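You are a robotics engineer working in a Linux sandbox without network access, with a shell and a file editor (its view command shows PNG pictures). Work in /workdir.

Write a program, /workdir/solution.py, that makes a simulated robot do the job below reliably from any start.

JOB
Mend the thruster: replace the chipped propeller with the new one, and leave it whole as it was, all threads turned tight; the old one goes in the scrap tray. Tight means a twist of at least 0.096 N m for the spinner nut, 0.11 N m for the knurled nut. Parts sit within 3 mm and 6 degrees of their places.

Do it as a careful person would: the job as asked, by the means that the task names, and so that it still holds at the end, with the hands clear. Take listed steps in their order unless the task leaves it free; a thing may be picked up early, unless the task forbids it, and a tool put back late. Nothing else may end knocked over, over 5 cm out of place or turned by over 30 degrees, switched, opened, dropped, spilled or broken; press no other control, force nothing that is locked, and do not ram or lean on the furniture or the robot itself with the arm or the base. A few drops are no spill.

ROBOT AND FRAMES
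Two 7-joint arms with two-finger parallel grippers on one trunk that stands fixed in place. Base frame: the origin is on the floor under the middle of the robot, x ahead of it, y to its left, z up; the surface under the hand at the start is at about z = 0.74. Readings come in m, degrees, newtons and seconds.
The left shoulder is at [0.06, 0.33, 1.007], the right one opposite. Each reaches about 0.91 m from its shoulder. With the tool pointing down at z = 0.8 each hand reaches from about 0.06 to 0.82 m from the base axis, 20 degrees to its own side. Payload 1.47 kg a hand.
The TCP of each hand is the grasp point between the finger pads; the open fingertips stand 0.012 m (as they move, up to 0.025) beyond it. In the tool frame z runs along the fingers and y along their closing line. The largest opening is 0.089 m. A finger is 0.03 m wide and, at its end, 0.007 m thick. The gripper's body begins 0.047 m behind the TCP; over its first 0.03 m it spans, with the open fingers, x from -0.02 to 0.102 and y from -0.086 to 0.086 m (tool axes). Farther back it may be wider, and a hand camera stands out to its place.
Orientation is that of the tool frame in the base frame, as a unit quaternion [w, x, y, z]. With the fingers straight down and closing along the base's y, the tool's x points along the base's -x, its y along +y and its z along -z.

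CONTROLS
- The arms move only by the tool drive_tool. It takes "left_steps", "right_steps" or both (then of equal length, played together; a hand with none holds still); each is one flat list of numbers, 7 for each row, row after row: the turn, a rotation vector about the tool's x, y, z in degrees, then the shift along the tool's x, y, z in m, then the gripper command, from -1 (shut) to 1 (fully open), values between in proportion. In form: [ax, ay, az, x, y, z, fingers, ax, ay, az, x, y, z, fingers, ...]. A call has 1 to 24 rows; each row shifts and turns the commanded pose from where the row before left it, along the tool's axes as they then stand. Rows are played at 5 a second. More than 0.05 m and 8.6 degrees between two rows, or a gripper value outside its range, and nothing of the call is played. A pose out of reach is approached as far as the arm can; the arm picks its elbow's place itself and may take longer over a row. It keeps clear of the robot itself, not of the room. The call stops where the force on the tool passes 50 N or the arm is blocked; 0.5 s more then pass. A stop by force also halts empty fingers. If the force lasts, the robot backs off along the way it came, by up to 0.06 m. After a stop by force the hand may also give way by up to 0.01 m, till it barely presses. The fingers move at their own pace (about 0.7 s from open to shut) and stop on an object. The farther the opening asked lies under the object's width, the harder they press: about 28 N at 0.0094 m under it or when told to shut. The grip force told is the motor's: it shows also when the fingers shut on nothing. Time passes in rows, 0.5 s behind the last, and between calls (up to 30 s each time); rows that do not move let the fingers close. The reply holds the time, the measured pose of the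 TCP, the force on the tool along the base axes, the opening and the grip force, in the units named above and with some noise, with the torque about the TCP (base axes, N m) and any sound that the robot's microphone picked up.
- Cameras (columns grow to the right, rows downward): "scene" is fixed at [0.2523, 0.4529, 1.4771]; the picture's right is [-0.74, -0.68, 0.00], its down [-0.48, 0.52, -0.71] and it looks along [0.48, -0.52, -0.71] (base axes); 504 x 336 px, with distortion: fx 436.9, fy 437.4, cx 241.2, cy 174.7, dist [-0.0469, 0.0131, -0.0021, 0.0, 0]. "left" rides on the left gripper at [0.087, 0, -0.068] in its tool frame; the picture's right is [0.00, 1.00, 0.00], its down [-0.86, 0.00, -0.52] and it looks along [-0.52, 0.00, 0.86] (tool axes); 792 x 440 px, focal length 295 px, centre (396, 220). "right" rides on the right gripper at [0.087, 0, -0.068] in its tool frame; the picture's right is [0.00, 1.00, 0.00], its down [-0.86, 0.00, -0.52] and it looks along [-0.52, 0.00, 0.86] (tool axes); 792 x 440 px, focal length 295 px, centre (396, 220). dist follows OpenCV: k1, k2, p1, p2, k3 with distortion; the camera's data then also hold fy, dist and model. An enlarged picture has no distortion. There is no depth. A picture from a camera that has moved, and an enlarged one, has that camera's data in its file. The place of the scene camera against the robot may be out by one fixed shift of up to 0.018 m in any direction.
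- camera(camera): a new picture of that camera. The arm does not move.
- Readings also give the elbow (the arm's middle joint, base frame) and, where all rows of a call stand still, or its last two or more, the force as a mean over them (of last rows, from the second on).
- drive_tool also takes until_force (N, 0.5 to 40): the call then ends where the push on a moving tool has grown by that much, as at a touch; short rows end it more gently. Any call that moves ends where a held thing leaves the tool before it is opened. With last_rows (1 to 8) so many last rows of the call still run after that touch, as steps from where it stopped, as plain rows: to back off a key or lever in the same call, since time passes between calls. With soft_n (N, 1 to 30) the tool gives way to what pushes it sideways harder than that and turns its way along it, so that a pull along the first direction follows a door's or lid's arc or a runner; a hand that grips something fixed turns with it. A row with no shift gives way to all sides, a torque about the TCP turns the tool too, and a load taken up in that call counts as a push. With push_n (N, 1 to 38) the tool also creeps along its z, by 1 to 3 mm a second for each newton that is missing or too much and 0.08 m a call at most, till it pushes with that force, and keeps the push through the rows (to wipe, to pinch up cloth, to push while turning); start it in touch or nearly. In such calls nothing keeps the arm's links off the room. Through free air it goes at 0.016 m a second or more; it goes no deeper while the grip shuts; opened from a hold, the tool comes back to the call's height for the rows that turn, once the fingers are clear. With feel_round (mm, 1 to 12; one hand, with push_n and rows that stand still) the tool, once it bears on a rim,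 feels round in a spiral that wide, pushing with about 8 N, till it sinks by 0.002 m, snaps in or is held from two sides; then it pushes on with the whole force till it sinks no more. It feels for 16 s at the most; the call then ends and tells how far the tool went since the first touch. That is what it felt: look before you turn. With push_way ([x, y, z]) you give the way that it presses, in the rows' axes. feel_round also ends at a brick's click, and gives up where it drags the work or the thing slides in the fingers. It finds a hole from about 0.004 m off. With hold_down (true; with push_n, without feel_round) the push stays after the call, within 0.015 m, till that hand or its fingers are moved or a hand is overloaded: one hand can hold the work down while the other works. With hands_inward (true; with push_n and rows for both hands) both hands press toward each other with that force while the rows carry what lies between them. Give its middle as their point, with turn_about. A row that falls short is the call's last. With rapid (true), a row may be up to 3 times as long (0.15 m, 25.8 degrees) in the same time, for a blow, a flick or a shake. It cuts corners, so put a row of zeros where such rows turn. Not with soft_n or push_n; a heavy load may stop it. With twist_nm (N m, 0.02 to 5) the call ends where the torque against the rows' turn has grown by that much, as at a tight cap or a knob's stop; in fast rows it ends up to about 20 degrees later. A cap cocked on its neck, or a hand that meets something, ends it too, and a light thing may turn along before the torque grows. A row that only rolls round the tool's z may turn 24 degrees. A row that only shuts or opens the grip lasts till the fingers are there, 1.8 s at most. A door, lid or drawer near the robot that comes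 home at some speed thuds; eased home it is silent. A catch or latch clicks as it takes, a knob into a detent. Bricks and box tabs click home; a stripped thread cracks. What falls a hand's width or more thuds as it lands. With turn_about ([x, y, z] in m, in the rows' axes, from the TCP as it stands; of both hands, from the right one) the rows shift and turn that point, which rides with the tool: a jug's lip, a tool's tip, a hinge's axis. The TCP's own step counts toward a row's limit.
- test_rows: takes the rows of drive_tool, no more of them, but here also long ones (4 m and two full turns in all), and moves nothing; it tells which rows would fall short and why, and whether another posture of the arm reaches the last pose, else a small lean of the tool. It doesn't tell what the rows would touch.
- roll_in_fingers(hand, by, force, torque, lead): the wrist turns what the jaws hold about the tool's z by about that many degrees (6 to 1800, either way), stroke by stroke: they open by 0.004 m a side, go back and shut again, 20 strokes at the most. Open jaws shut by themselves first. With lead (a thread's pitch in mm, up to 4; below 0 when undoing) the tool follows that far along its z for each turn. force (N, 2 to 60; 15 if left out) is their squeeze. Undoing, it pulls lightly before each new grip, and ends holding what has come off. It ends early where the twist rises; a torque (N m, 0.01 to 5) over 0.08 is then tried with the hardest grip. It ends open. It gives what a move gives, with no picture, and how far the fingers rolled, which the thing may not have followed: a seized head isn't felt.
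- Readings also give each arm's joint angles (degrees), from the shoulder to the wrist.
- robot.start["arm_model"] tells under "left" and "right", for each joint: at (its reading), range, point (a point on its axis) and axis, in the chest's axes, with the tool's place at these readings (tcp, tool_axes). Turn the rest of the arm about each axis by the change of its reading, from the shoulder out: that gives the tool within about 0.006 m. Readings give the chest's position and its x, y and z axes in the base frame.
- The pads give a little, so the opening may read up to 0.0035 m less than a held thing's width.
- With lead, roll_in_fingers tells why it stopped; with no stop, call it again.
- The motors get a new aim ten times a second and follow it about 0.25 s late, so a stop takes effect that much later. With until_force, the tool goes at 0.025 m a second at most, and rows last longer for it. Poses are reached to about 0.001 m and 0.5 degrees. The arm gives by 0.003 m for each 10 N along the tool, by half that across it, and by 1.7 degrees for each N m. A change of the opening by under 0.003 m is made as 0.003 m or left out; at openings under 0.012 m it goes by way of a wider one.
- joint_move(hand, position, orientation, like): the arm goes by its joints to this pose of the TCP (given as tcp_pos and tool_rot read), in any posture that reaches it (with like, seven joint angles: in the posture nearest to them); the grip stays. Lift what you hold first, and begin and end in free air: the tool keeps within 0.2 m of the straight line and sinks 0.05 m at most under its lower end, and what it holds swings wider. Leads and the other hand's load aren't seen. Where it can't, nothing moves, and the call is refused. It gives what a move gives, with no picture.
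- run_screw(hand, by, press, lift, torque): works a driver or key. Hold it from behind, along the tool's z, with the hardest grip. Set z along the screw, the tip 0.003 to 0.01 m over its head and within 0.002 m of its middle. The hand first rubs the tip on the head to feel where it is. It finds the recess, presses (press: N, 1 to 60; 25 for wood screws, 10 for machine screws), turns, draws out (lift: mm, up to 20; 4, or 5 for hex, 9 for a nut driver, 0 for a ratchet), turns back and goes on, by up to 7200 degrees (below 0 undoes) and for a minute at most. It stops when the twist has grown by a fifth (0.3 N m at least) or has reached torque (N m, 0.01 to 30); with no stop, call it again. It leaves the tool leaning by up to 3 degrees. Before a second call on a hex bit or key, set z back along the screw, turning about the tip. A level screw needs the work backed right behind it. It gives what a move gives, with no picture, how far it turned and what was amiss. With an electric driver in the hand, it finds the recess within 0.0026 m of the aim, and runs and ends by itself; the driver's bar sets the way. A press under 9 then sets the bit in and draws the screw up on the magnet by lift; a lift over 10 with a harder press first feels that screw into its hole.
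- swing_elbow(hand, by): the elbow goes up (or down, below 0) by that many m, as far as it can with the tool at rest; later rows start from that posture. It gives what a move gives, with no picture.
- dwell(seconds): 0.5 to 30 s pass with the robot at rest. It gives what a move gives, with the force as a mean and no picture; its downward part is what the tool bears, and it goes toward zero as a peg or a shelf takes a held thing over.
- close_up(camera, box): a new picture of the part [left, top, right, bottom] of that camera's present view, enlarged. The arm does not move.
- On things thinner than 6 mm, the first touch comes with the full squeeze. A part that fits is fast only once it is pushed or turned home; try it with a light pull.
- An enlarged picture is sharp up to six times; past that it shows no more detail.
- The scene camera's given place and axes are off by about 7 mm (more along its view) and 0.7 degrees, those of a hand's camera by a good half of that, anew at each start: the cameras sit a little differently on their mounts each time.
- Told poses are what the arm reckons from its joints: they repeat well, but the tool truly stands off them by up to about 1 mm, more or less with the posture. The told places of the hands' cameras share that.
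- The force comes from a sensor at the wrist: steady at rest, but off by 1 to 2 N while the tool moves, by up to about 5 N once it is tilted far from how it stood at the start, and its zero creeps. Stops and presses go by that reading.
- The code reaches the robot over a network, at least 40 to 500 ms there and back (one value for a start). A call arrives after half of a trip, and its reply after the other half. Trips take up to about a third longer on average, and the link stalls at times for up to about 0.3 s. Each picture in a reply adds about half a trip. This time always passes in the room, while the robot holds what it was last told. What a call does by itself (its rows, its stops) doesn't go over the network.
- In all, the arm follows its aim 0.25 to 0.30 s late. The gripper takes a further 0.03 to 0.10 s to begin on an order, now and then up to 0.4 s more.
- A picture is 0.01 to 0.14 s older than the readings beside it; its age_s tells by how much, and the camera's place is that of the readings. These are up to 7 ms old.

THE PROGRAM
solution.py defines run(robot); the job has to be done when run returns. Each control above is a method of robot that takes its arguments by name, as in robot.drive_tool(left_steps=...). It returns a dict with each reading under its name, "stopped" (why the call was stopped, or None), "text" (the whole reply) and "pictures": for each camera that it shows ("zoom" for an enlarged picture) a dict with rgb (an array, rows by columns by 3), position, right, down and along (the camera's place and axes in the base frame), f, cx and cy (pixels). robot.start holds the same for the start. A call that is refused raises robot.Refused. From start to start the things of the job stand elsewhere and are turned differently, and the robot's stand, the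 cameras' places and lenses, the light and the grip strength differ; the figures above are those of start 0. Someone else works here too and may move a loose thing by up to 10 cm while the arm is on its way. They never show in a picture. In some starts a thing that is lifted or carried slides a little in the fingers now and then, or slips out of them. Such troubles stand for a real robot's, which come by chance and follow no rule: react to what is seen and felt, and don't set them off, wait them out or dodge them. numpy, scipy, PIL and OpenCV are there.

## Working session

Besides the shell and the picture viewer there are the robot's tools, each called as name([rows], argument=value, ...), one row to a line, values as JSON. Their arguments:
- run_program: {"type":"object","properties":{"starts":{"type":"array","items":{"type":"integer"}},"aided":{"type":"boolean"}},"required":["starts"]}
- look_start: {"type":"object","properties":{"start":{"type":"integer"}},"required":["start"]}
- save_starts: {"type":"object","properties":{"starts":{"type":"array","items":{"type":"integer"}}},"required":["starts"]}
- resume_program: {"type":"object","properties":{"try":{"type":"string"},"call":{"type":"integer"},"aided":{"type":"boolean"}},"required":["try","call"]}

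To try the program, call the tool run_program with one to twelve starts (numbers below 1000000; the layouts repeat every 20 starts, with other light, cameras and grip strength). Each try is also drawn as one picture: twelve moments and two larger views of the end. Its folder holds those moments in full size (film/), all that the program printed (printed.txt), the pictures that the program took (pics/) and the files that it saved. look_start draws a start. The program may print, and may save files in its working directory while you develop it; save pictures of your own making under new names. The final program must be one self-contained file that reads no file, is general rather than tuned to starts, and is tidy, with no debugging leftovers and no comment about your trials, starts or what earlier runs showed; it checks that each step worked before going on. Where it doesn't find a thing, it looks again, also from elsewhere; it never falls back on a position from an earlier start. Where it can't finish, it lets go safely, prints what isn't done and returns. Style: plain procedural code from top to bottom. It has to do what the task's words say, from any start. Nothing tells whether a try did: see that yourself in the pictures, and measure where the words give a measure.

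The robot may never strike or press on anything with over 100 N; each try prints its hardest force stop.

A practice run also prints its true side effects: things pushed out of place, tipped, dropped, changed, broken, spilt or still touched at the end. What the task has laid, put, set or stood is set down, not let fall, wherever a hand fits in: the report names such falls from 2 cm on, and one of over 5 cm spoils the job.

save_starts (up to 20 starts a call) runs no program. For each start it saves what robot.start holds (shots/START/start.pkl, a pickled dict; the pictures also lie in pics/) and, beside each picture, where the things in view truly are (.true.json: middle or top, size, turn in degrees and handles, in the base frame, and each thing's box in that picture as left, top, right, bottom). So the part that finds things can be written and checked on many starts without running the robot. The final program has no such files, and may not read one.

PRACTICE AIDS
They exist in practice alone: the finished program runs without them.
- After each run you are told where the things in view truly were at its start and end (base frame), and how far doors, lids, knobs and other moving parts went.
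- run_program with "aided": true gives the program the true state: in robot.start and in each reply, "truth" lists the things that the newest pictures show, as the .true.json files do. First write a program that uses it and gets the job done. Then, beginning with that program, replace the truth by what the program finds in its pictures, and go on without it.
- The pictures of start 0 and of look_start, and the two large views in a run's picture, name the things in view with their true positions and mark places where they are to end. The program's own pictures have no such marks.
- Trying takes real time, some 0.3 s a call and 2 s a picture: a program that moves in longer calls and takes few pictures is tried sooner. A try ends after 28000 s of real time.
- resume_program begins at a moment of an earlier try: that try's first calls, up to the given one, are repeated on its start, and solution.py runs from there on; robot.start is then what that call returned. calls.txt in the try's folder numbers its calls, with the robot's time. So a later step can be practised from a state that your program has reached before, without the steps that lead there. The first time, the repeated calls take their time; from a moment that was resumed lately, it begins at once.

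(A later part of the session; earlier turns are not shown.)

```bash
cd /workdir && cat src/g_finding.py src/h_handling.py
```

```text
# ---------------------------------------------------------------- finding loose parts

def seat_of(part, hand):
    """Where a part belongs on the thruster, as this arm reckons it."""
    xy = S.shaft[hand] if part.stud is None else S.studs[hand][part.stud]
    yaw = S.yaw[hand] + (45 if part.shape.period == 90 else 0)
    return at(xy, part.seat + part.shape.height / 2), turn("z", yaw)


def lookalikes(part):
    return [other for other in S.parts if other is not part and abs(other.shape.reach - part.shape.reach) < 0.005]


def is_another(part, pose):
    return any(other.seen and np.linalg.norm(other.pose[0] - pose[0]) < 0.012 for other in lookalikes(part))


def colour_share(part, pose, view):
    """How much of a part's picture has its colour."""
    points = outline(part.shape, pose, view)[0]
    area = np.zeros(view.rgb.shape[:2], np.uint8)
    if len(points) > 2:
        cv2.fillConvexPoly(area, cv2.convexHull(project(view, points).astype(np.int32)), 1)
    return (colour_masks(view.rgb)[part.colour] * area).sum() / (area.sum() + 1)


def likely_places(part, views, xy):
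    """Where, within about 0.1 m of a place, the pictures seem to show a part."""
    fields = [edge_field(part, view, at(xy, 0), 0.0025) for view in views]
    run = np.arange(-0.02, 0.02, 0.002)
    shifts, found = shift_grid(run, run, [0, PLATE_TOP]), []
    for tile in level_grid(xy, 0.08, 0.04, 0).reshape(-1, 3):
        grid = level_grid(tile, 0.03, 0.002, 0.012)
        busy = [np.abs(field[tuple(np.clip(project(view, grid)[..., ::-1], -1, np.array(field.shape) - 1).astype(int).T)])
                for view, field in zip(views, fields)]
        if np.median(np.mean(np.array(busy) > 0.2, axis=(1, 2))) > 0.02:
            found.append(best_matches(part.shape, resting_poses(part, tile), shifts, views, fields)[0])
    places = []
    for score, pose in sorted(found, key=lambda item: -item[0]):
        if score > 0.13 and not is_another(part, pose) and all(apart(pose[0], place) > 0.02 for place in places):
            places.append(pose[0])
    return places


def examine(part, views, xy, floors):
    """How well a part near a place explains the pictures, and the pose in which it does so best."""
    fields = [edge_field(part, view, at(xy, floors[1]), 0.0015) for view in views]
    run = np.arange(-0.018, 0.0181, 0.0015)
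    poses = [(middle + [0, 0, floors[0]], axes) for middle, axes in resting_poses(part, xy, propped=True)]
    matches = best_matches(part.shape, poses, shift_grid(run, run, np.array(floors) - floors[0]), views, fields)
    best, tried = (0, None), []
    for score, pose in matches:
        tilt = round(tilt_of(pose[1]))
        if tried.count(tilt) < 2 and score > max(0.1, 0.6 * matches[0][0]):
            tried.append(tilt)
            pose, _ = fit_pose(part.shape, pose, views, np.eye(3), [0.003, 0.003, 0.002, 6, 6, 10])
            shares = [fit_pose(part.shape, pose, [view], view.axes, [5e-4, 5e-4, 1e-4, 0.1, 0.1, 0.1])[1]
                      * min(1, colour_share(part, pose, view) / 0.3) for view in views]
            best = max(best, (np.average(sorted(shares), weights=[1, 3, 3]), pose), key=lambda item: item[0])
    return best


def inspect(part, hand, xy, floors=(0, TRAY_FLOOR, PLATE_TOP)):
    """Look closely for a part at a place, from three sides; note its pose if it is there."""
    height = floors[1] + part.shape.height / 2
    views = look_round(hand, xy, max(safe_height(within_reach(hand, xy)), height + 0.07), height, part.shape.reach + 0.028)
    share, pose = examine(part, views, xy, floors)
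    if share < 0.45 or is_another(part, pose):
        return False
    rivals = {other.colour: other for other in lookalikes(part) if other.colour != part.colour}
    if any(examine(rival, views, pose[0], floors)[0] > share for rival in rivals.values()):
        return False
    part.pose, part.seen = pose, True
    return True


def find(part, goal):
    """Look for a part where it was last, then farther and farther round."""
    part.seen = False
    last = S.centre if part.pose is None else part.pose[0][:2]
    if part.pose is not None:
        hand = hand_for(last, goal)
        seat = seat_of(part, hand)[0]
        if apart(last, seat) < 0.02 and inspect(part, hand, seat[:2], part.seat + np.array([0, 0.003, 0.006])):
            return
        if inspect(part, hand, last):
            return
    around = shift_grid([-0.15, 0, 0.15], [-0.3, -0.15, 0, 0.15, 0.3], [0])[:, :2] + S.centre
    refuted = []
    for station in [last, *sorted(around[apart(around, last) > 0.03], key=lambda xy: apart(xy, last))]:
        views = look_round(hand_for(station, station), station, 0.25, 0.01, 0.115)
        for place in likely_places(part, views, station)[:3]:
            if sum(apart(place, other) < 0.012 for other in refuted) < 2:
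                if inspect(part, hand_for(place, goal), place[:2]):
                    return
                refuted.append(place)
    raise Unfinished(f"the {part.name} was not found")


def look_in_hand():
    """See how the held part sits between the fingers."""
    held = S.held
    shape = held.part.shape
    view = take_picture(held.hand, pose_in_hand(held)[0], shape.reach + 0.012)
    middle, axes = pose_in_hand(held)
    tool_place, tool = view.tool
    run = np.arange(-0.012, 0.0121, 0.001)
    poses = [(middle, tool @ turn("y", pitch) @ held.axes) for pitch in (0, -8, 8, -16, 16, -28, 28)]
    matches = best_matches(shape, poses, shift_grid(run, [0], run) @ tool.T, [view],
                           [edge_field(held.part, view, middle, 0.001)])
    fits = [fit_pose(shape, pose, [view], tool, [0.003, 0.0005, 0.003, 0.3, 3, 5])
            for pose in [(middle, axes)] + [pose for _, pose in matches[:3]]]
    (middle, axes), share = max(fits, key=lambda fit: fit[1] - 10 * np.linalg.norm(fit[0][0] - middle))
    if share > 0.4:
        held.middle, held.axes = (middle - tool_place) @ tool, tool.T @ axes
    return share > 0.4


# ---------------------------------------------------------------- picking up and setting down

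def is_upright(part):
    return tilt_of(part.pose[1]) < 20


def with_offsets(grips):
    """The grips, and for tight places the same with the fingers to one side or higher up."""
    return [new_grip(grip.place + turn("z", grip.yaw) @ [aside, 0, up], grip.yaw, grip.lean, grip.width,
                     grip.cost + 5 * abs(aside) + 10 * up, grip.rough)
            for grip in grips for aside in (0, -0.007, 0.007) for up in (0, 0.005, 0.0095)]


def upright_grips(part, hand):
    """The ways to take a standing part from above; the nozzle's ears must stay clear of the fingers."""
    middle, axes = part.pose
    yaws, costs = wrist_yaws(hand, middle), 0 * wrist_yaws(hand, middle)
    if part.shape.period == 180:
        offsets = np.array([-40, -20, 0, 20, 40] * 2)
        yaws = nearest_turn(yaw_of(axes) + np.repeat([-90, 90], 5) + offsets, middle_yaw(hand, middle))
        costs = 0.002 * np.abs(offsets)
    axis = axes[:, 2] if tilt_of(axes) > 5 else np.array([0, 0, 1.0])
    place = middle + axis * (part.grip - part.shape.height / 2)
    return [new_grip(place, yaw, np.degrees(np.arctan2(axis @ turn("z", yaw)[:, 0], axis[2])), part.width, cost)
            for yaw, cost in zip(yaws, costs)]


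def low_grips(part, hand, yaws, lean, cost=0.0, rough=False):
    """Grips round the whole of a part, with the fingertips just off the ground."""
    middle, axes = part.pose
    points, grips = body_points(part, axes), []
    for yaw in yaws:
        ahead, across, up = (points @ turn("z", yaw)).T
        between = across[np.abs(ahead) < FINGER_HALF + 0.008]
        width = np.ptp(between)
        corner = tool_axes(yaw, lean) @ [-FINGER_HALF * min(lean / 45, 1), 0, tip_length(width)]
        place = middle - corner + turn("z", yaw)[:, 1] * (between.min() + width / 2)
        place[2] = middle[2] + up.min() + 0.0015 + corner_depth(width, lean)
        if opening_for(width) < FULL_OPENING:
            grips.append(new_grip(place, nearest_turn(yaw, middle_yaw(hand, middle)), lean, width, cost, rough))
    return grips


def rough_grips(part, hand):
    """Ways to get a part out of a tight place, from any side."""
    return [grip for lean in (0, -15, -27, 30, 55)
            for grip in low_grips(part, hand, wrist_yaws(hand, part.pose[0]), lean, 0.25 + 0.002 * abs(lean), True)]


def fallen_grips(part, hand, lean=0):
    """The ways to take a fallen part across its axis; a hand that leans comes from its top."""
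    period, axes = part.shape.period, part.pose[1]
    first, step = np.degrees(np.arctan2(axes[1, 2], axes[0, 2])), 360 if lean else 180
    if tilt_of(axes) > 160:
        first, step = yaw_of(axes) + {90: 45, 180: 90}.get(period, 0), period or 15
    return low_grips(part, hand, first + np.arange(0, 360, step), lean)


def note_held(part, hand, rough=False):
    place, axes = tool_pose(hand)
    S.held = SimpleNamespace(part=part, hand=hand, width=opening_of(hand), rough=rough, axes=axes.T @ part.pose[1],
                             middle=(part.pose[0] - place) @ axes * [1, 0, 1])


def grasp(part, hand, grips):
    """Close the fingers on a part that has been seen; tells whether they hold it."""
    grip = roomiest(hand, part, with_offsets(grips))
    above = grip.place - tool_axes(grip.yaw, grip.lean)[:, 2] * 0.04
    go_over(hand, above, max(CLEAR, above[2] - S.table), grip.yaw, opening_for(grip.width))
    move(hand, lean=grip.lean)
    if not move(hand, above, grip.yaw, grip.lean, speed=0.025, until_force=4):
        settle(hand)
        move(hand, grip.place, grip.yaw, grip.lean, speed=0.02, until_force=4)
        if np.linalg.norm(tool_pose(hand)[0] - grip.place) < 0.004:
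            set_fingers(hand, 0)
            if 0.7 * min(part.width, part.shape.height) < opening_of(hand) < grip.width + 0.004:
                note_held(part, hand, grip.rough)
                part.missed = []
                return True
            set_fingers(hand, opening_for(grip.width))
        move(hand, above, grip.yaw, grip.lean, speed=0.025, until_force=15)
    part.missed.append(grip)
    rise(hand, CLEAR, speed=0.06)
    return False


def release():
    held, S.held = S.held, None
    held.part.pose, held.part.seen = pose_in_hand(held), True
    set_fingers(held.hand, opening_for(held.width))
    note_drift(held.hand)


def passing_heights(way):
    """How high the held part has to be at these places."""
    heights, grid = relief(S.held.part), map_grid()
    return np.clip([heights[apart(grid, xy) < S.held.width / 2 + 0.055].max() + 0.015 for xy in way], LOW, OVER)


def lift():
    """Raise the held part clear of what is near; a part that is still fast is let go."""
    hand = S.held.hand
    start = S.aim[hand].place[2] - S.table
    end = start + passing_heights([pose_in_hand(S.held)[0]])[0] - height_of_held()
    if rise(hand, min(end, start + 0.04), speed=0.025, until_force=7):
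        release()
        return False
    rise(hand, end - 0.002, speed=0.1)
    return True


def upright_lean(held):
    """The tool's lean at which the held part stands upright."""
    return np.degrees(np.arctan2(held.axes[0, 2], -held.axes[2, 2]))


def move_held(xy, height, yaw, lean, via=(), **how):
    """Bring the held part over a place, with its lowest point at that height."""
    held = S.held
    depth = depth_of(held.part.shape, tool_axes(yaw, lean) @ held.axes)
    return move(held.hand, at(xy, height + depth), yaw, lean, held.middle,
                [at(spot, level + depth) for spot, level in via], **how)


def carry(xy, yaw, lean):
    """Take the held part over a place, no higher than it has to go.
    The wrist rolls where the part is low, and stays within a quarter turn of its middle on the way."""
    held, hand = S.held, S.held.hand
    here = pose_in_hand(held)[0][:2]
    way = np.linspace(here, xy[:2], 2 + int(apart(here, xy) / 0.01))
    levels = (passing_heights(way) - 2 * apart(way[:, None], way)).max(1)
    if abs(S.aim[hand].lean) > 2:
        move_held(here, levels[0], S.aim[hand].yaw, 0)
    wrists = S.aim[hand].yaw - middle_yaw(hand, here), yaw - middle_yaw(hand, xy)
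    wrist = np.clip(wrists[int(levels[0] < levels[-1])], -90, 90)
    if abs(wrist - wrists[0]) > 30:
        move(hand, yaw=middle_yaw(hand, here) + wrist)
    via = list(zip(way, levels))
    if abs(wrist - wrists[1]) > 30:
        move_held(xy, levels[-1], middle_yaw(hand, xy) + wrist, 0, via, speed=0.15)
        move(hand, yaw=yaw)
    else:
        move_held(xy, levels[-1], yaw, 0, via, speed=0.15)
    move_held(xy, levels[-1], yaw, lean)


def height_of_held():
    middle, axes = pose_in_hand(S.held)
    return middle[2] - S.table - depth_of(S.held.part.shape, axes)


def height_of_fingers():
    hand = S.held.hand
    return tool_pose(hand)[0][2] - S.table - corner_depth(S.held.width, S.aim[hand].lean)


def set_down(spots, floor=0.0, lean=None, yaw=None):
    """Put the held part down on the best of some level places; unless the hand's lean is given,
    a part that stood is put upright. Tells whether it got down to there."""
    held, hand, upright = S.held, S.held.hand, lean is None and is_upright(S.held.part)
    lean = np.clip(upright_lean(held), *LEAN_RANGE) if upright else lean or 0
    grips = [new_grip(at(xy, floor + held.part.shape.height / 2) - tool_axes(each, lean) @ held.middle,
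                      each, lean, held.width, cost + 1e-4 * abs(each - S.aim[hand].yaw))
             for xy, cost in spots for each in (wrist_yaws(hand, xy) if yaw is None else [yaw])]
    grip = roomiest(hand, held.part, grips)
    xy, yaw = grip.place + tool_axes(grip.yaw, lean) @ held.middle, grip.yaw
    carry(xy, yaw, lean)
    if height_of_held() > LOW + 0.01:
        move_held(xy, LOW, yaw, lean, speed=0.1)
    touched = move_held(xy, floor + 0.015, yaw, lean, speed=0.025, until_force=4)
    if not touched:
        if upright and look_in_hand():
            lean = np.clip(upright_lean(held), *LEAN_RANGE)
        lowest = min(-0.008, height_of_held() - height_of_fingers() - 0.003)
        touched = move_held(xy, floor + lowest, yaw, lean, speed=0.01, until_force=3)
    if not touched or min(height_of_held(), height_of_fingers() + 0.003) > floor + 0.007:
        S.free &= apart(map_grid(), xy) > 0.02
        move_held(xy, max(LOW, height_of_held() + 0.02), yaw, lean, speed=0.06)
        return False
    release()
    back = S.aim[hand].place - S.aim[hand].axes[:, 2] * 0.03
    move(hand, at(back, CLEAR), lean=lean, via=[back], speed=0.08)
    return True


def park(goal, lean=None):
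    """Put the held part on a free place from which it can be taken to its goal."""
    held = S.held
    for _ in range(4):
        if set_down(free_spots({held.hand, hand_for(goal, goal)}, held.part.shape.reach, held.part), lean=lean):
            return
    raise Unfinished(f"the {held.part.name} could not be set down")


def lay_out(part, lean):
    """Lay the held, fallen part where the hand has room to come at it leaning."""
    held, hand = S.held, S.held.hand
    ahead = min((nearest_turn(grip.yaw - S.aim[hand].yaw, 0) for grip in fallen_grips(part, hand, lean)),
                key=abs, default=0)
    room, grid = room_round(part)[::7, ::7], map_grid()[::7, ::7]
    grips = [new_grip(at(spot, corner_depth(held.width, lean)), middle_yaw(hand, spot) + wrist, lean, held.width,
                      0.3 * apart(spot, S.centre))
             for spot in grid[(room > part.shape.reach + 0.025) & (apart(grid, S.centre) < 0.22)]
             for wrist in (-35, -20, 0, 20, 35)
             if can_lean(hand, spot, middle_yaw(hand, spot)) and abs(nearest_turn(wrist - ahead, 0)) < 146]
    if not grips:
        raise Unfinished(f"there is no room to turn the {part.name} up")
    grip = roomiest(hand, part, grips)
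    if not set_down([(grip.place, 0)], yaw=nearest_turn(grip.yaw - ahead, middle_yaw(hand, grip.place))):
        park(grip.place)


def turn_up(part, hand, goal):
    """Bring a fallen part up to a quarter turn nearer to upright, or first to where that can be done."""
    step = min(tilt_of(part.pose[1]), 90)
    lean, gaps = LEAN_RANGE[1] * step / 90, gap_maps(part)
    grips = [grip for grip in fallen_grips(part, hand, lean)
             if can_lean(hand, grip.place, grip.yaw) and crowding(gaps, grip) < 0.1 and len(part.missed) < 2]
    if grasp(part, hand, grips or fallen_grips(part, hand) + rough_grips(part, hand)) and lift():
        if grips:
            park(goal, lean - step)
        else:
            lay_out(part, lean)


def seat_yaw(seat_axes, near):
    """The hand's yaw at which the held part is turned as it belongs."""
    held = S.held
    own_yaw = yaw_of(tool_axes(0, upright_lean(held)) @ held.axes)
    return nearest_turn(yaw_of(seat_axes) - own_yaw, near, held.part.shape.period) if held.part.shape.period else near


def put_on():
    """Slide the held part over its stud or the shaft; tells whether it went on."""
    held, hand, part = S.held, S.held.hand, S.held.part
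    seat, seat_axes = seat_of(part, hand)
    top = SHAFT_TOP if part.stud is None else STUD_TOP
    yaw = seat_yaw(seat_axes, middle_yaw(hand, seat))
    carry(seat, yaw, 0)
    for nudge in ((0, 0), (0, 0), (1, 0), (-1, 0), (0, 1), (0, -1), (1.5, 1.5), (-1.5, -1.5), (1.5, -1.5), (-1.5, 1.5)):
        look_in_hand()
        lean, yaw = upright_lean(held), seat_yaw(seat_axes, yaw)
        if abs(lean) > 12 or abs(held.middle[0]) > 0.012:
            return False
        xy = seat[:2] + turn("z", yaw)[:2, :2] @ nudge * 0.0011
        move_held(xy, top + 0.004, yaw, lean, [(xy, max(height_of_held(), top + 0.004))], speed=0.06)
        settle(hand)
        move_held(xy, top + 0.003, yaw, lean)
        move_held(xy, part.seat - 0.003, yaw, lean, speed=0.012, until_force=6)
        if height_of_held() < part.seat + (0.009 if part.pitch else 0.002):
            return True
        move(hand, S.aim[hand].place + [0, 0, top + 0.006 - height_of_held()], lean=lean, speed=0.03)
    return False
```

```bash
cd /workdir && cat src/i_threads.py src/j_job.py
```

```text
# ---------------------------------------------------------------- threads

def height_on_thread(nut):
    return nut.seat + nut.pitch * np.clip(THREAD_TURNS - nut.turned / 360, 0, THREAD_TURNS)


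def regrip(nut, hand, yaw):
    """Open, roll round the nut and close on it again; tells whether it is there."""
    set_fingers(hand, opening_for(nut.width))
    note_drift(hand)
    move(hand, at(seat_of(nut, hand)[0], height_on_thread(nut) + nut.grip), yaw)
    set_fingers(hand, 0)
    return abs(opening_of(hand) - nut.width) < 0.004


def unscrew(nut, hand):
    """Turn a nut off its thread and keep hold of it; the last stroke ends with the wrist in its middle."""
    seat, axes = seat_of(nut, hand)
    middle = middle_yaw(hand, seat)
    go_over(hand, seat, CLEAR, middle - WRIST_RANGE, opening_for(nut.width))
    settle(hand)
    move(hand, at(seat, height_on_thread(nut) + nut.grip), speed=0.025, until_force=4)
    while nut.turned:
        if not regrip(nut, hand, middle - WRIST_RANGE):
            nut.turned = 0
            set_fingers(hand, opening_for(nut.width))
            return
        end = WRIST_RANGE if nut.turned > WRIST_RANGE else 0
        nut.turned = max(nut.turned - 2 * WRIST_RANGE, 1) if end else 0
        move(hand, at(seat, height_on_thread(nut) + nut.grip), middle + end)
    nut.pose = at(seat, height_on_thread(nut) + nut.shape.height / 2), axes
    note_held(nut, hand)


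def tighten(nut, hand):
    """Turn a seated nut on, a little at a time; returns the greatest twist felt."""
    regrip(nut, hand, middle_yaw(hand, S.aim[hand].place) + 90)
    twists = []
    for _ in range(28):
        move(hand, yaw=S.aim[hand].yaw - 3)
        twists = sorted([*twists, S.reading[hand + "_moment"][2]])
        if len(twists) > 1 and twists[-2] >= TIGHT:
            break
    return twists[-2]


def screw_down():
    """Screw the held nut, which rests on its thread, down; tells whether it got tight."""
    hand, nut = S.held.hand, S.held.part
    seat = seat_of(nut, hand)[0]
    middle, first_yaw = middle_yaw(hand, seat), S.aim[hand].yaw
    move_held(seat, height_of_held() - nut.pitch / 2, middle - WRIST_RANGE, S.aim[hand].lean, twist_nm=0.1)
    release()
    nut.turned, tight = first_yaw - S.aim[hand].yaw, False
    while nut.turned < (THREAD_TURNS + 3) * 360 and not tight and regrip(nut, hand, middle + WRIST_RANGE):
        nut.turned += 2 * WRIST_RANGE
        seated = move(hand, at(seat, height_on_thread(nut) + nut.grip), middle - WRIST_RANGE, twist_nm=0.08)
        nut.turned -= S.aim[hand].yaw - (middle - WRIST_RANGE)
        if seated or nut.turned > (THREAD_TURNS + 1) * 360:
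            tight = tighten(nut, hand) > 0.75 * TIGHT
            nut.turned += 30 if tight else 90
    set_fingers(hand, opening_for(nut.width))
    rise(hand, CLEAR, speed=0.1)
    return tight


# ---------------------------------------------------------------- the job

def fetch(part, goal, upright=True):
    """Get a part into a hand that reaches the goal, and lift it; if asked, standing and in a true grip."""
    for _ in range(16):
        if not part.seen and not part.turned:
            find(part, goal)
        hand = hand_for(part.pose[0], goal)
        if part.turned:
            unscrew(part, hand)
        elif upright and not is_upright(part):
            turn_up(part, hand, goal)
        else:
            grips = upright_grips(part, hand) if is_upright(part) else fallen_grips(part, hand)
            grasp(part, hand, grips + rough_grips(part, hand))
        if S.held and not lift() and part.pitch:
            part.turned = 540
        if S.held and reaches(hand, goal) and not (upright and S.held.rough):
            return
        if S.held:
            park(goal)
        part.seen = False
    raise Unfinished(f"the {part.name} could not be picked up")


def take_off(part):
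    """Take a part off the thruster and put it on the table."""
    goal = part.pose[0]
    for _ in range(8):
        try:
            if not part.seen:
                find(part, goal)
            if not inside_box(part.pose[0], S.centre, S.heading, PLATE, 0.02):
                return
            fetch(part, goal, upright=False)
            park(goal)
            return
        except Slipped:
            pass
    raise Unfinished(f"the {part.name} keeps slipping out")


def is_in_tray(part):
    find_tray(hand_for(S.centre, S.tray[0]))
    find(part, S.tray[0])
    return inside_box(part.pose[0], *S.tray, TRAY, -0.012)


def scrap(part):
    """Put a part down in the scrap tray."""
    for _ in range(8):
        try:
            find_tray(hand_for(S.centre, S.tray[0] if S.tray else S.centre))
            fetch(part, S.tray[0], upright=False)
            if not set_down([(S.tray[0], 0)], TRAY_FLOOR):
                park(S.tray[0])
            elif is_in_tray(part):
                return
        except Slipped:
            pass
    raise Unfinished(f"the {part.name} is not in the tray")


def check_on(part):
    if not is_in_tray(part):
        scrap(part)


def is_seated(part):
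    hand = hand_for(seat_of(part, "right")[0], S.centre)
    seat = seat_of(part, hand)[0]
    return (inspect(part, hand, seat[:2], part.seat + np.array([0, 0.003, 0.006]))
            and np.linalg.norm(part.pose[0] - seat) < 0.0025 and tilt_of(part.pose[1]) < 6)


def fit(part):
    """Put a part in its place on the thruster; a nut is turned tight."""
    goal = seat_of(part, "right")[0]
    for _ in range(8):
        try:
            part.seen = False
            fetch(part, goal)
            hand = S.held.hand
            if not put_on():
                rise(hand, OVER + part.grip, speed=0.05)
                park(goal)
            elif part.pitch:
                tight = screw_down()
                if tight and (is_seated(part) or part.turned > 4.5 * 360):
                    return
            else:
                release()
                rise(hand, CLEAR, speed=0.06)
                if is_seated(part):
                    return
        except Slipped:
            pass
    raise Unfinished(f"the {part.name} is not in its place")


def let_go():
    """Set down whatever is held and take both hands away."""
    try:
        if S.held:
            park(S.centre)
    except (Slipped, Unfinished):
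        S.held = None
    for hand in SIDE:
        if S.fingers[hand] < -0.99:
            set_fingers(hand, opening_of(hand) + 0.012)
        stand_aside(hand)


def run(robot):
    S.robot, S.reading, S.table, S.held, S.tray = robot, robot.start, TABLE_GUESS, None, None
    S.aim, S.shaft, S.studs, S.yaw = {}, {}, {}, {}
    S.fingers = {hand: finger_command(opening_of(hand)) for hand in SIDE}
    S.mount = {hand: np.zeros(6) for hand in SIDE}
    for hand in SIDE:
        adopt_reading(hand)
    S.parts = list_parts()
    nut_a, nut_b, nozzle, spinner, old, new = S.parts
    steps = [(take_off, nut_a), (take_off, nut_b), (take_off, nozzle), (take_off, spinner), (scrap, old),
             (fit, new), (fit, spinner), (fit, nozzle), (fit, nut_a), (fit, nut_b), (check_on, old)]
    try:
        find_thruster()
        for part in (nut_a, nut_b, nozzle, spinner, old):
            part.pose, part.seen = seat_of(part, hand_for(S.centre, S.centre)), True
        find(new, S.centre)
        while steps:
            step, part = steps[0]
            step(part)
            steps.pop(0)
        print("The thruster is mended.")
    except (Unfinished, robot.Refused) as reason:
        print(f"Stopped: {reason}. Not done:",
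              ", ".join(f"{step.__name__.replace('_', ' ')} the {part.name}" for step, part in steps))
    let_go()
```

```bash
cd /workdir && cp -r src /tmp/src_bak2 && cat dev/ed.py && cat dev/tail_common.py && cat dev/tail_drop.py && cat dev/tr.py && cat dev/sum.sh dev/calls.sh && cat dev/lib.py
```

```text
def rep(f,a,b,n=1):
    p='/workdir/src/'+f if '/' not in f else '/workdir/'+f; s=open(p).read()
    assert s.count(a)>=1,(f,a)
    assert n==0 or s.count(a)==n,(f,a,s.count(a))
    open(p,'w').write(s.replace(a,b))
def redef(f,name,text):
    import re
    p='/workdir/src/'+f; s=open(p).read()
    m=re.search(r'^def '+name+r'\(.*?(?=^def |^# ----|\Z)',s,re.S|re.M); assert m,name
    t=text.strip('\n')
    tail=s[m.end():]
    s=s[:m.start()]+(t+'\n'+('\n\n' if tail else '') if t else '')+tail
    open(p,'w').write(s.rstrip('\n')+'\n')


# ================================================================ dev only
import pickle, time, sys, traceback
np.set_printoptions(suppress=True, precision=1, linewidth=250)
LOG = []
DEV = SimpleNamespace(truth=[], tag='', log=open('log.txt', 'w'), t=0, depth=0)
def dlog(*a): print(*a, file=DEV.log, flush=True)
class Proxy:
    def __init__(self, robot): self.r = robot; self.start = robot.start; self.Refused = robot.Refused; self.n = 0
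    def __getattr__(self, name):
        def f(**k):
            self.n += 1
            r = getattr(self.r, name)(**k)
            if name in ('camera', 'close_up'): DEV.truth = r.get('truth') or []
            elif name not in ('dwell', 'test_rows'):
                h = k.get('hand') or ('left' if 'left_steps' in k else 'right')
                w, x, y, z = r[h + '_tool_rot']; A = Rotation.from_quat([x, y, z, w]).as_matrix()
                extra = ' | '.join(l for l in r['text'].split('\n') if not l.startswith(('left_', 'right_', 'chest', 'time_s', 'right joints', 'left joints')))
                dlog('      #%d %6.1f %s %s n%d' % (self.n, r['time_s'], name[:5], h[0], len(k.get(h + '_steps', [])) // 7), np.round(np.array(r[h + '_tcp_pos']) * 1000, 1), 'y%.1f l%.1f r%.1f' % (np.degrees(np.arctan2(-A[0, 1], A[1, 1])), np.degrees(np.arctan2(A[2, 0], -A[2, 2])), np.degrees(A[2, 1])),
                     'F', r[h + '_ft_force'], 'Mz', r[h + '_moment'][2], 'w', r[h + '_gripper_width'], r[h + '_gripper_force'], 'q', np.round(r[h + '_joint angles']).astype(int), extra[:150].replace('stopped in row', 'STOP').replace('the force on the tool changed by as much as asked', 'touch'))
            if 'time_s' in r: DEV.t = r['time_s']
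            return r
        return f
_take = take_picture
def take_picture(hand, point=None, radius=0.03):
    v = _take(hand, point, radius)
    d = {k: x for k, x in vars(v).items()}
    fr = sys._getframe(1)
    if fr.f_code.co_name == 'look_round': fr = fr.f_back
    part = fr.f_locals.get('part') or (S.held.part if S.held else None)
    d.update(rgb=cv2.imencode('.png', v.rgb.astype(np.uint8))[1], truth=DEV.truth, hand=hand, tag=DEV.tag, caller=fr.f_code.co_name, t=DEV.t, point=point, table=S.table, mount=S.mount[hand], shaft=dict(S.shaft), n=len(LOG),
             part=part and [p is part for p in S.parts].index(True), floors=fr.f_locals.get('floors'), centre_xy=getattr(S, 'centre', None), heading=getattr(S, 'heading', None), held=S.held and (S.held.middle, S.held.axes))
    LOG.append(0)
    with open('views.pkl', 'ab') as f: pickle.dump(d, f)
    dlog('      pic', d['n'], d['caller'])
    return v
def truth_of(part, near):
    word = {'nozzle': 'nozzle'}.get(part.name, part.name)
    T = [t for t in DEV.truth if word in t['name'] and 'centre' in t and 'goal' not in t['name']]
    return min(T, key=lambda t: np.linalg.norm(np.array(t['centre']) - near), default=None)
def versus(part, pose):
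    t = truth_of(part, pose[0])
    s = 'at %s tilt %.1f yaw %.1f' % (pose[0] * 1000, tilt_of(pose[1]), yaw_of(pose[1]))
    return s + (' | err %s true tilt %s yaw %s' % ((pose[0] - t['centre']) * 1000, t['tilt'], t['yaw']) if t else ' | no truth')
def brief(x):
    if isinstance(x, SimpleNamespace): return getattr(x, 'name', 'ns')
    if isinstance(x, np.ndarray): return str(x * 1000) if x.ndim == 1 else 'M'
    if isinstance(x, (list, tuple)): return '[' + ','.join(brief(y) for y in x[:4]) + ']'
    if isinstance(x, float): return '%.4g' % x
    return str(x)
def traced(name):
    f = globals()[name]
    def g(*a, **k):
        pad = '  ' * DEV.depth; dlog('>%s%s(%s) t=%.0f' % (pad, name, ', '.join(map(brief, a)), DEV.t)); DEV.depth += 1; t0 = time.process_time()
        try: r = f(*a, **k)
        except Exception as e:
            dlog('<%s%s RAISED %r' % (pad, name, e)); raise
        finally: DEV.depth -= 1
        more = ''
        if name == 'examine': more = ' share %.2f ' % r[0] + (versus(a[0], r[1]) + ' col %.2f' % np.median([colour_share(a[0], r[1], v) for v in a[1]]) if r[1] else '')
        if name == 'inspect' and not r: more = ' TRUE %s' % (truth_of(a[0], at(a[2], 0)),)
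        if name == 'screw_down': more = ' turned %s' % [round(p.turned) for p in S.parts]
        if name == 'look_in_hand': more = ' share %.2f mid %s lean %.1f ' % (DEV.best, S.held.middle * 1000, upright_lean(S.held)) + versus(S.held.part, pose_in_hand(S.held))
        if name == 'calibrate' and r: more = ' mount %s shaft %s yaw %.2f' % (S.mount[a[0]] * 1000, S.shaft[a[0]] * 1000, S.yaw[a[0]])
        if name == 'roomiest': more = ' %s wrist %.0f lean %.0f w %.1f cost %.2f crowd %.2f rough %s' % (r.place * 1000, r.yaw - middle_yaw(a[0], r.place), r.lean, r.width * 1000, r.cost, crowding(gap_maps(a[1]), r), r.rough)
        if name == 'touch_table': more = ' %.4f' % S.table
        if name == 'survey': more = ' tray %s' % brief(S.tray); cv2.imwrite('free%d.png' % len(LOG), S.free.astype(np.uint8) * 255)
        if name in ('set_down', 'put_on') and S.held: more = ' height %.1f' % (height_of_held() * 1000)
        dlog('<%s%s -> %s%s cpu %.1f' % (pad, name, '' if name == 'examine' else brief(r), more, time.process_time() - t0))
        return r
    g.__name__ = name; globals()[name] = g
def _spy(frame, event, arg):
    if event == 'call' and frame.f_code.co_name in ('look_in_hand',):
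        frame.f_trace_lines = False
        def done(fr, ev, arg):
            if ev == 'return': DEV.best = fr.f_locals.get('best', fr.f_locals.get('share'))
            return done
        return done
for _n in 'thruster_candidates calibrate survey touch_table likely_places examine inspect find look_in_hand grasp lift set_down park fetch put_on unscrew tighten screw_down take_off scrap is_seated fit let_go roomiest turn_up lay_out check_on'.split():
    if _n in globals(): traced(_n)
_run = run
def run(robot):
    sys.settrace(_spy)
    try: _run(Proxy(robot))
    except Exception: dlog(traceback.format_exc()); print(traceback.format_exc()[-600:])
    finally: sys.settrace(None)
PLAN = [(5, 3), (0, 3), (1, 0), (2, 2), (3, 3)]
def run(robot):
    sys.settrace(_spy)
    robot = Proxy(robot)
    rng = np.random.default_rng(int(abs(robot.start['right_tcp_pos'][0] * 1e4 + robot.start['left_tcp_pos'][1] * 1e5)))
    S.robot, S.reading, S.table, S.held, S.tray = robot, robot.start, TABLE_GUESS, None, None
    S.aim, S.shaft, S.studs, S.yaw = {}, {}, {}, {}
    S.fingers = {hand: finger_command(opening_of(hand)) for hand in SIDE}
    S.mount = {hand: np.zeros(6) for hand in SIDE}
    for hand in SIDE: adopt_reading(hand)
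    S.parts = list_parts()
    try:
        find_thruster()
        for part in S.parts[:5]:
            part.pose, part.seen = seat_of(part, hand_for(S.centre, S.centre)), True
        find(S.parts[5], S.centre)
        for k, count in PLAN:
            part = S.parts[k]; goal = seat_of(part, 'right')[0]
            try:
                for n in range(count + 1):
                    t0 = DEV.t
                    for _ in range(5):
                        try: fetch(part, goal); break
                        except Slipped: pass
                    if n: dlog('@@ recovered', part.name, 'in %.0f s' % (DEV.t - t0))
                    try:
                        if n == count: park(goal); break
                        hand = S.held.hand
                        spots = free_spots([hand], part.shape.reach, part); spot = spots[rng.integers(len(spots))][0]
                        way = spot - S.centre; way /= np.linalg.norm(way)
                        xy = S.centre + way * rng.uniform(0.05, 0.12)
                        carry(xy, middle_yaw(hand, xy) + rng.uniform(-50, 50), rng.uniform(-10, 35))
                        set_fingers(hand, 0.08)
                        held, S.held = S.held, None
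                        part.pose, part.seen = pose_in_hand(held), False
                        dlog('@@ dropped', part.name, part.pose[0] * 1000)
                    except Slipped: pass
            except (Unfinished, robot.Refused) as e:
                dlog('@@ FAILED', part.name, e); S.held = None
        let_go()
    except Exception: dlog(traceback.format_exc()); print(traceback.format_exc()[-600:])
    finally: sys.settrace(None)
import sys,re
# tr.py run k [max]: short trace after the k-th own drop (or 'tA-B' for a time window)
L=open(sys.argv[1]+'/log.txt').read().split('\n'); sel=sys.argv[2]; mx=int(sys.argv[3]) if len(sys.argv)>3 else 30
k=0; on=False; out=[]; t=0; fails=0; last=None; n=0
num=lambda s:' '.join('%.0f'%float(x) for x in re.findall(r'-?\d+\.?\d*',s))
for l in L:
    m=re.search(r'#(\d+) +(\d+\.\d) ',l)
    if m: n,t=int(m[1]),float(m[2])
    if sel[0]=='t': a,b=map(float,sel[1:].split('-')); on=a<=t<=b
    elif l.startswith('@@ dropped'):
        k+=1; on=k==int(sel)
    if not on: continue
    s=None
    if l.startswith('@@'): s=l
    elif re.match(r'< *examine',l):
        if last is None: last=l
    elif re.match(r'< *inspect',l):
        m=re.search(r'share (\S+) (?:at (\[.*?\]) tilt (\S+))?',last or ''); e=re.search(r'err (\[.*?\]) true tilt (\S+)',last or '')
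        ok='True' in l.split('TRUE')[0]
        if m and (ok or (e and max(abs(float(x)) for x in num(e[1]).split())<15)):
            s='%s%s %s t%.0f'%('SEEN ' if ok else 'unseen ',m[1],num(m[2]),float(m[3]))+(' err %s t%s'%(num(e[1]),e[2]) if e else '')
        else: fails+=1
        last=None
    elif re.match(r'< *roomiest',l):
        m=re.search(r'(\[.*?\]) wrist (\S+) lean (\S+) w (\S+) cost (\S+) crowd (\S+) rough (\w)',l); out.append('   g %s wr%s l%s w%s c%s%s'%(num(m[1]),m[2],m[3],m[4],m[6],' R' if m[7]=='T' else '')); continue
    elif re.match(r'< *(grasp|set_down|put_on|screw_down|is_seated)',l) or re.match(r'< *lift.*(False|RAISED)',l):
        s=re.sub(r' cpu.*','',l[1:].strip()).replace('-> ','')+' #%d'%n
        if out and out[-1].startswith('   g'): out[-1]+=' '+s; continue
    if s:
        if fails: s='(%d x no) '%fails+s; fails=0
        out.append(s)
    if sel[0]!='t' and l.startswith(('@@ rec','@@ FAIL')): break
print('\n'.join(out[:mx]))
#!/bin/sh
# sum.sh run_dir : key lines of the dev log
grep -E '^<' $1/log.txt | grep -E 'RAISED|calibrate|touch_table|examine|look_in_hand|tighten|screw_down|put_on|False|likely|turn_up|Traceback' | sed 's/ cpu .*//; s/np.float64//g; s/  */ /g' | cut -c1-${2:-170}
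#!/bin/sh
# calls.sh run a b [width]
awk -v a=$2 -v b=$3 '$1 ~ /^#[0-9]+$/ {n=substr($1,2)+0; if(n>=a&&n<=b)print}' $1/log.txt | sed 's/stops so far[^|]*|//; s/(right hand)//; s/(left hand)//; s/the force on the tool changed.*/touch/; s/  */ /g; s/ drive//' | cut -c1-${4:-190}
import sys,glob; sys.path.insert(0,'/workdir/dev')
from views import *
for f in sorted(glob.glob('/workdir/src/*.py')): exec(compile(open(f).read(),f,'exec'))
S.table=0.74
np.set_printoptions(suppress=True,precision=2,linewidth=200)
def overlay(shape,pose,v,sc=1,half=None):
    im=cv2.resize(np.clip(v.rgb*1.0,0,255).astype(np.uint8),None,fx=sc,fy=sc,interpolation=cv2.INTER_CUBIC)
    P,N=outline(shape,pose,v)
    for p in project(v,P): cv2.circle(im,tuple(int(round(x)) for x in ((p+0.5)*sc-0.5)*16),16,(0,255,255),-1,cv2.LINE_AA,4)
    if half:
        c=project(v,pose[0])*sc; r=half*pixels_per_metre(v,pose[0])*sc
        M=np.array([[1,0,r-c[0]],[0,1,r-c[1]]])*(200/r)
        im=cv2.warpAffine(im,M,(400,400),flags=cv2.INTER_LINEAR)
    return im
def tr(v,word,near=None):
    T=[t for t in v.truth if word in t['name'] and 'centre' in t]
    if near is not None: T.sort(key=lambda t:np.linalg.norm(np.array(t['centre'])-near))
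    return T[0] if T else None
```

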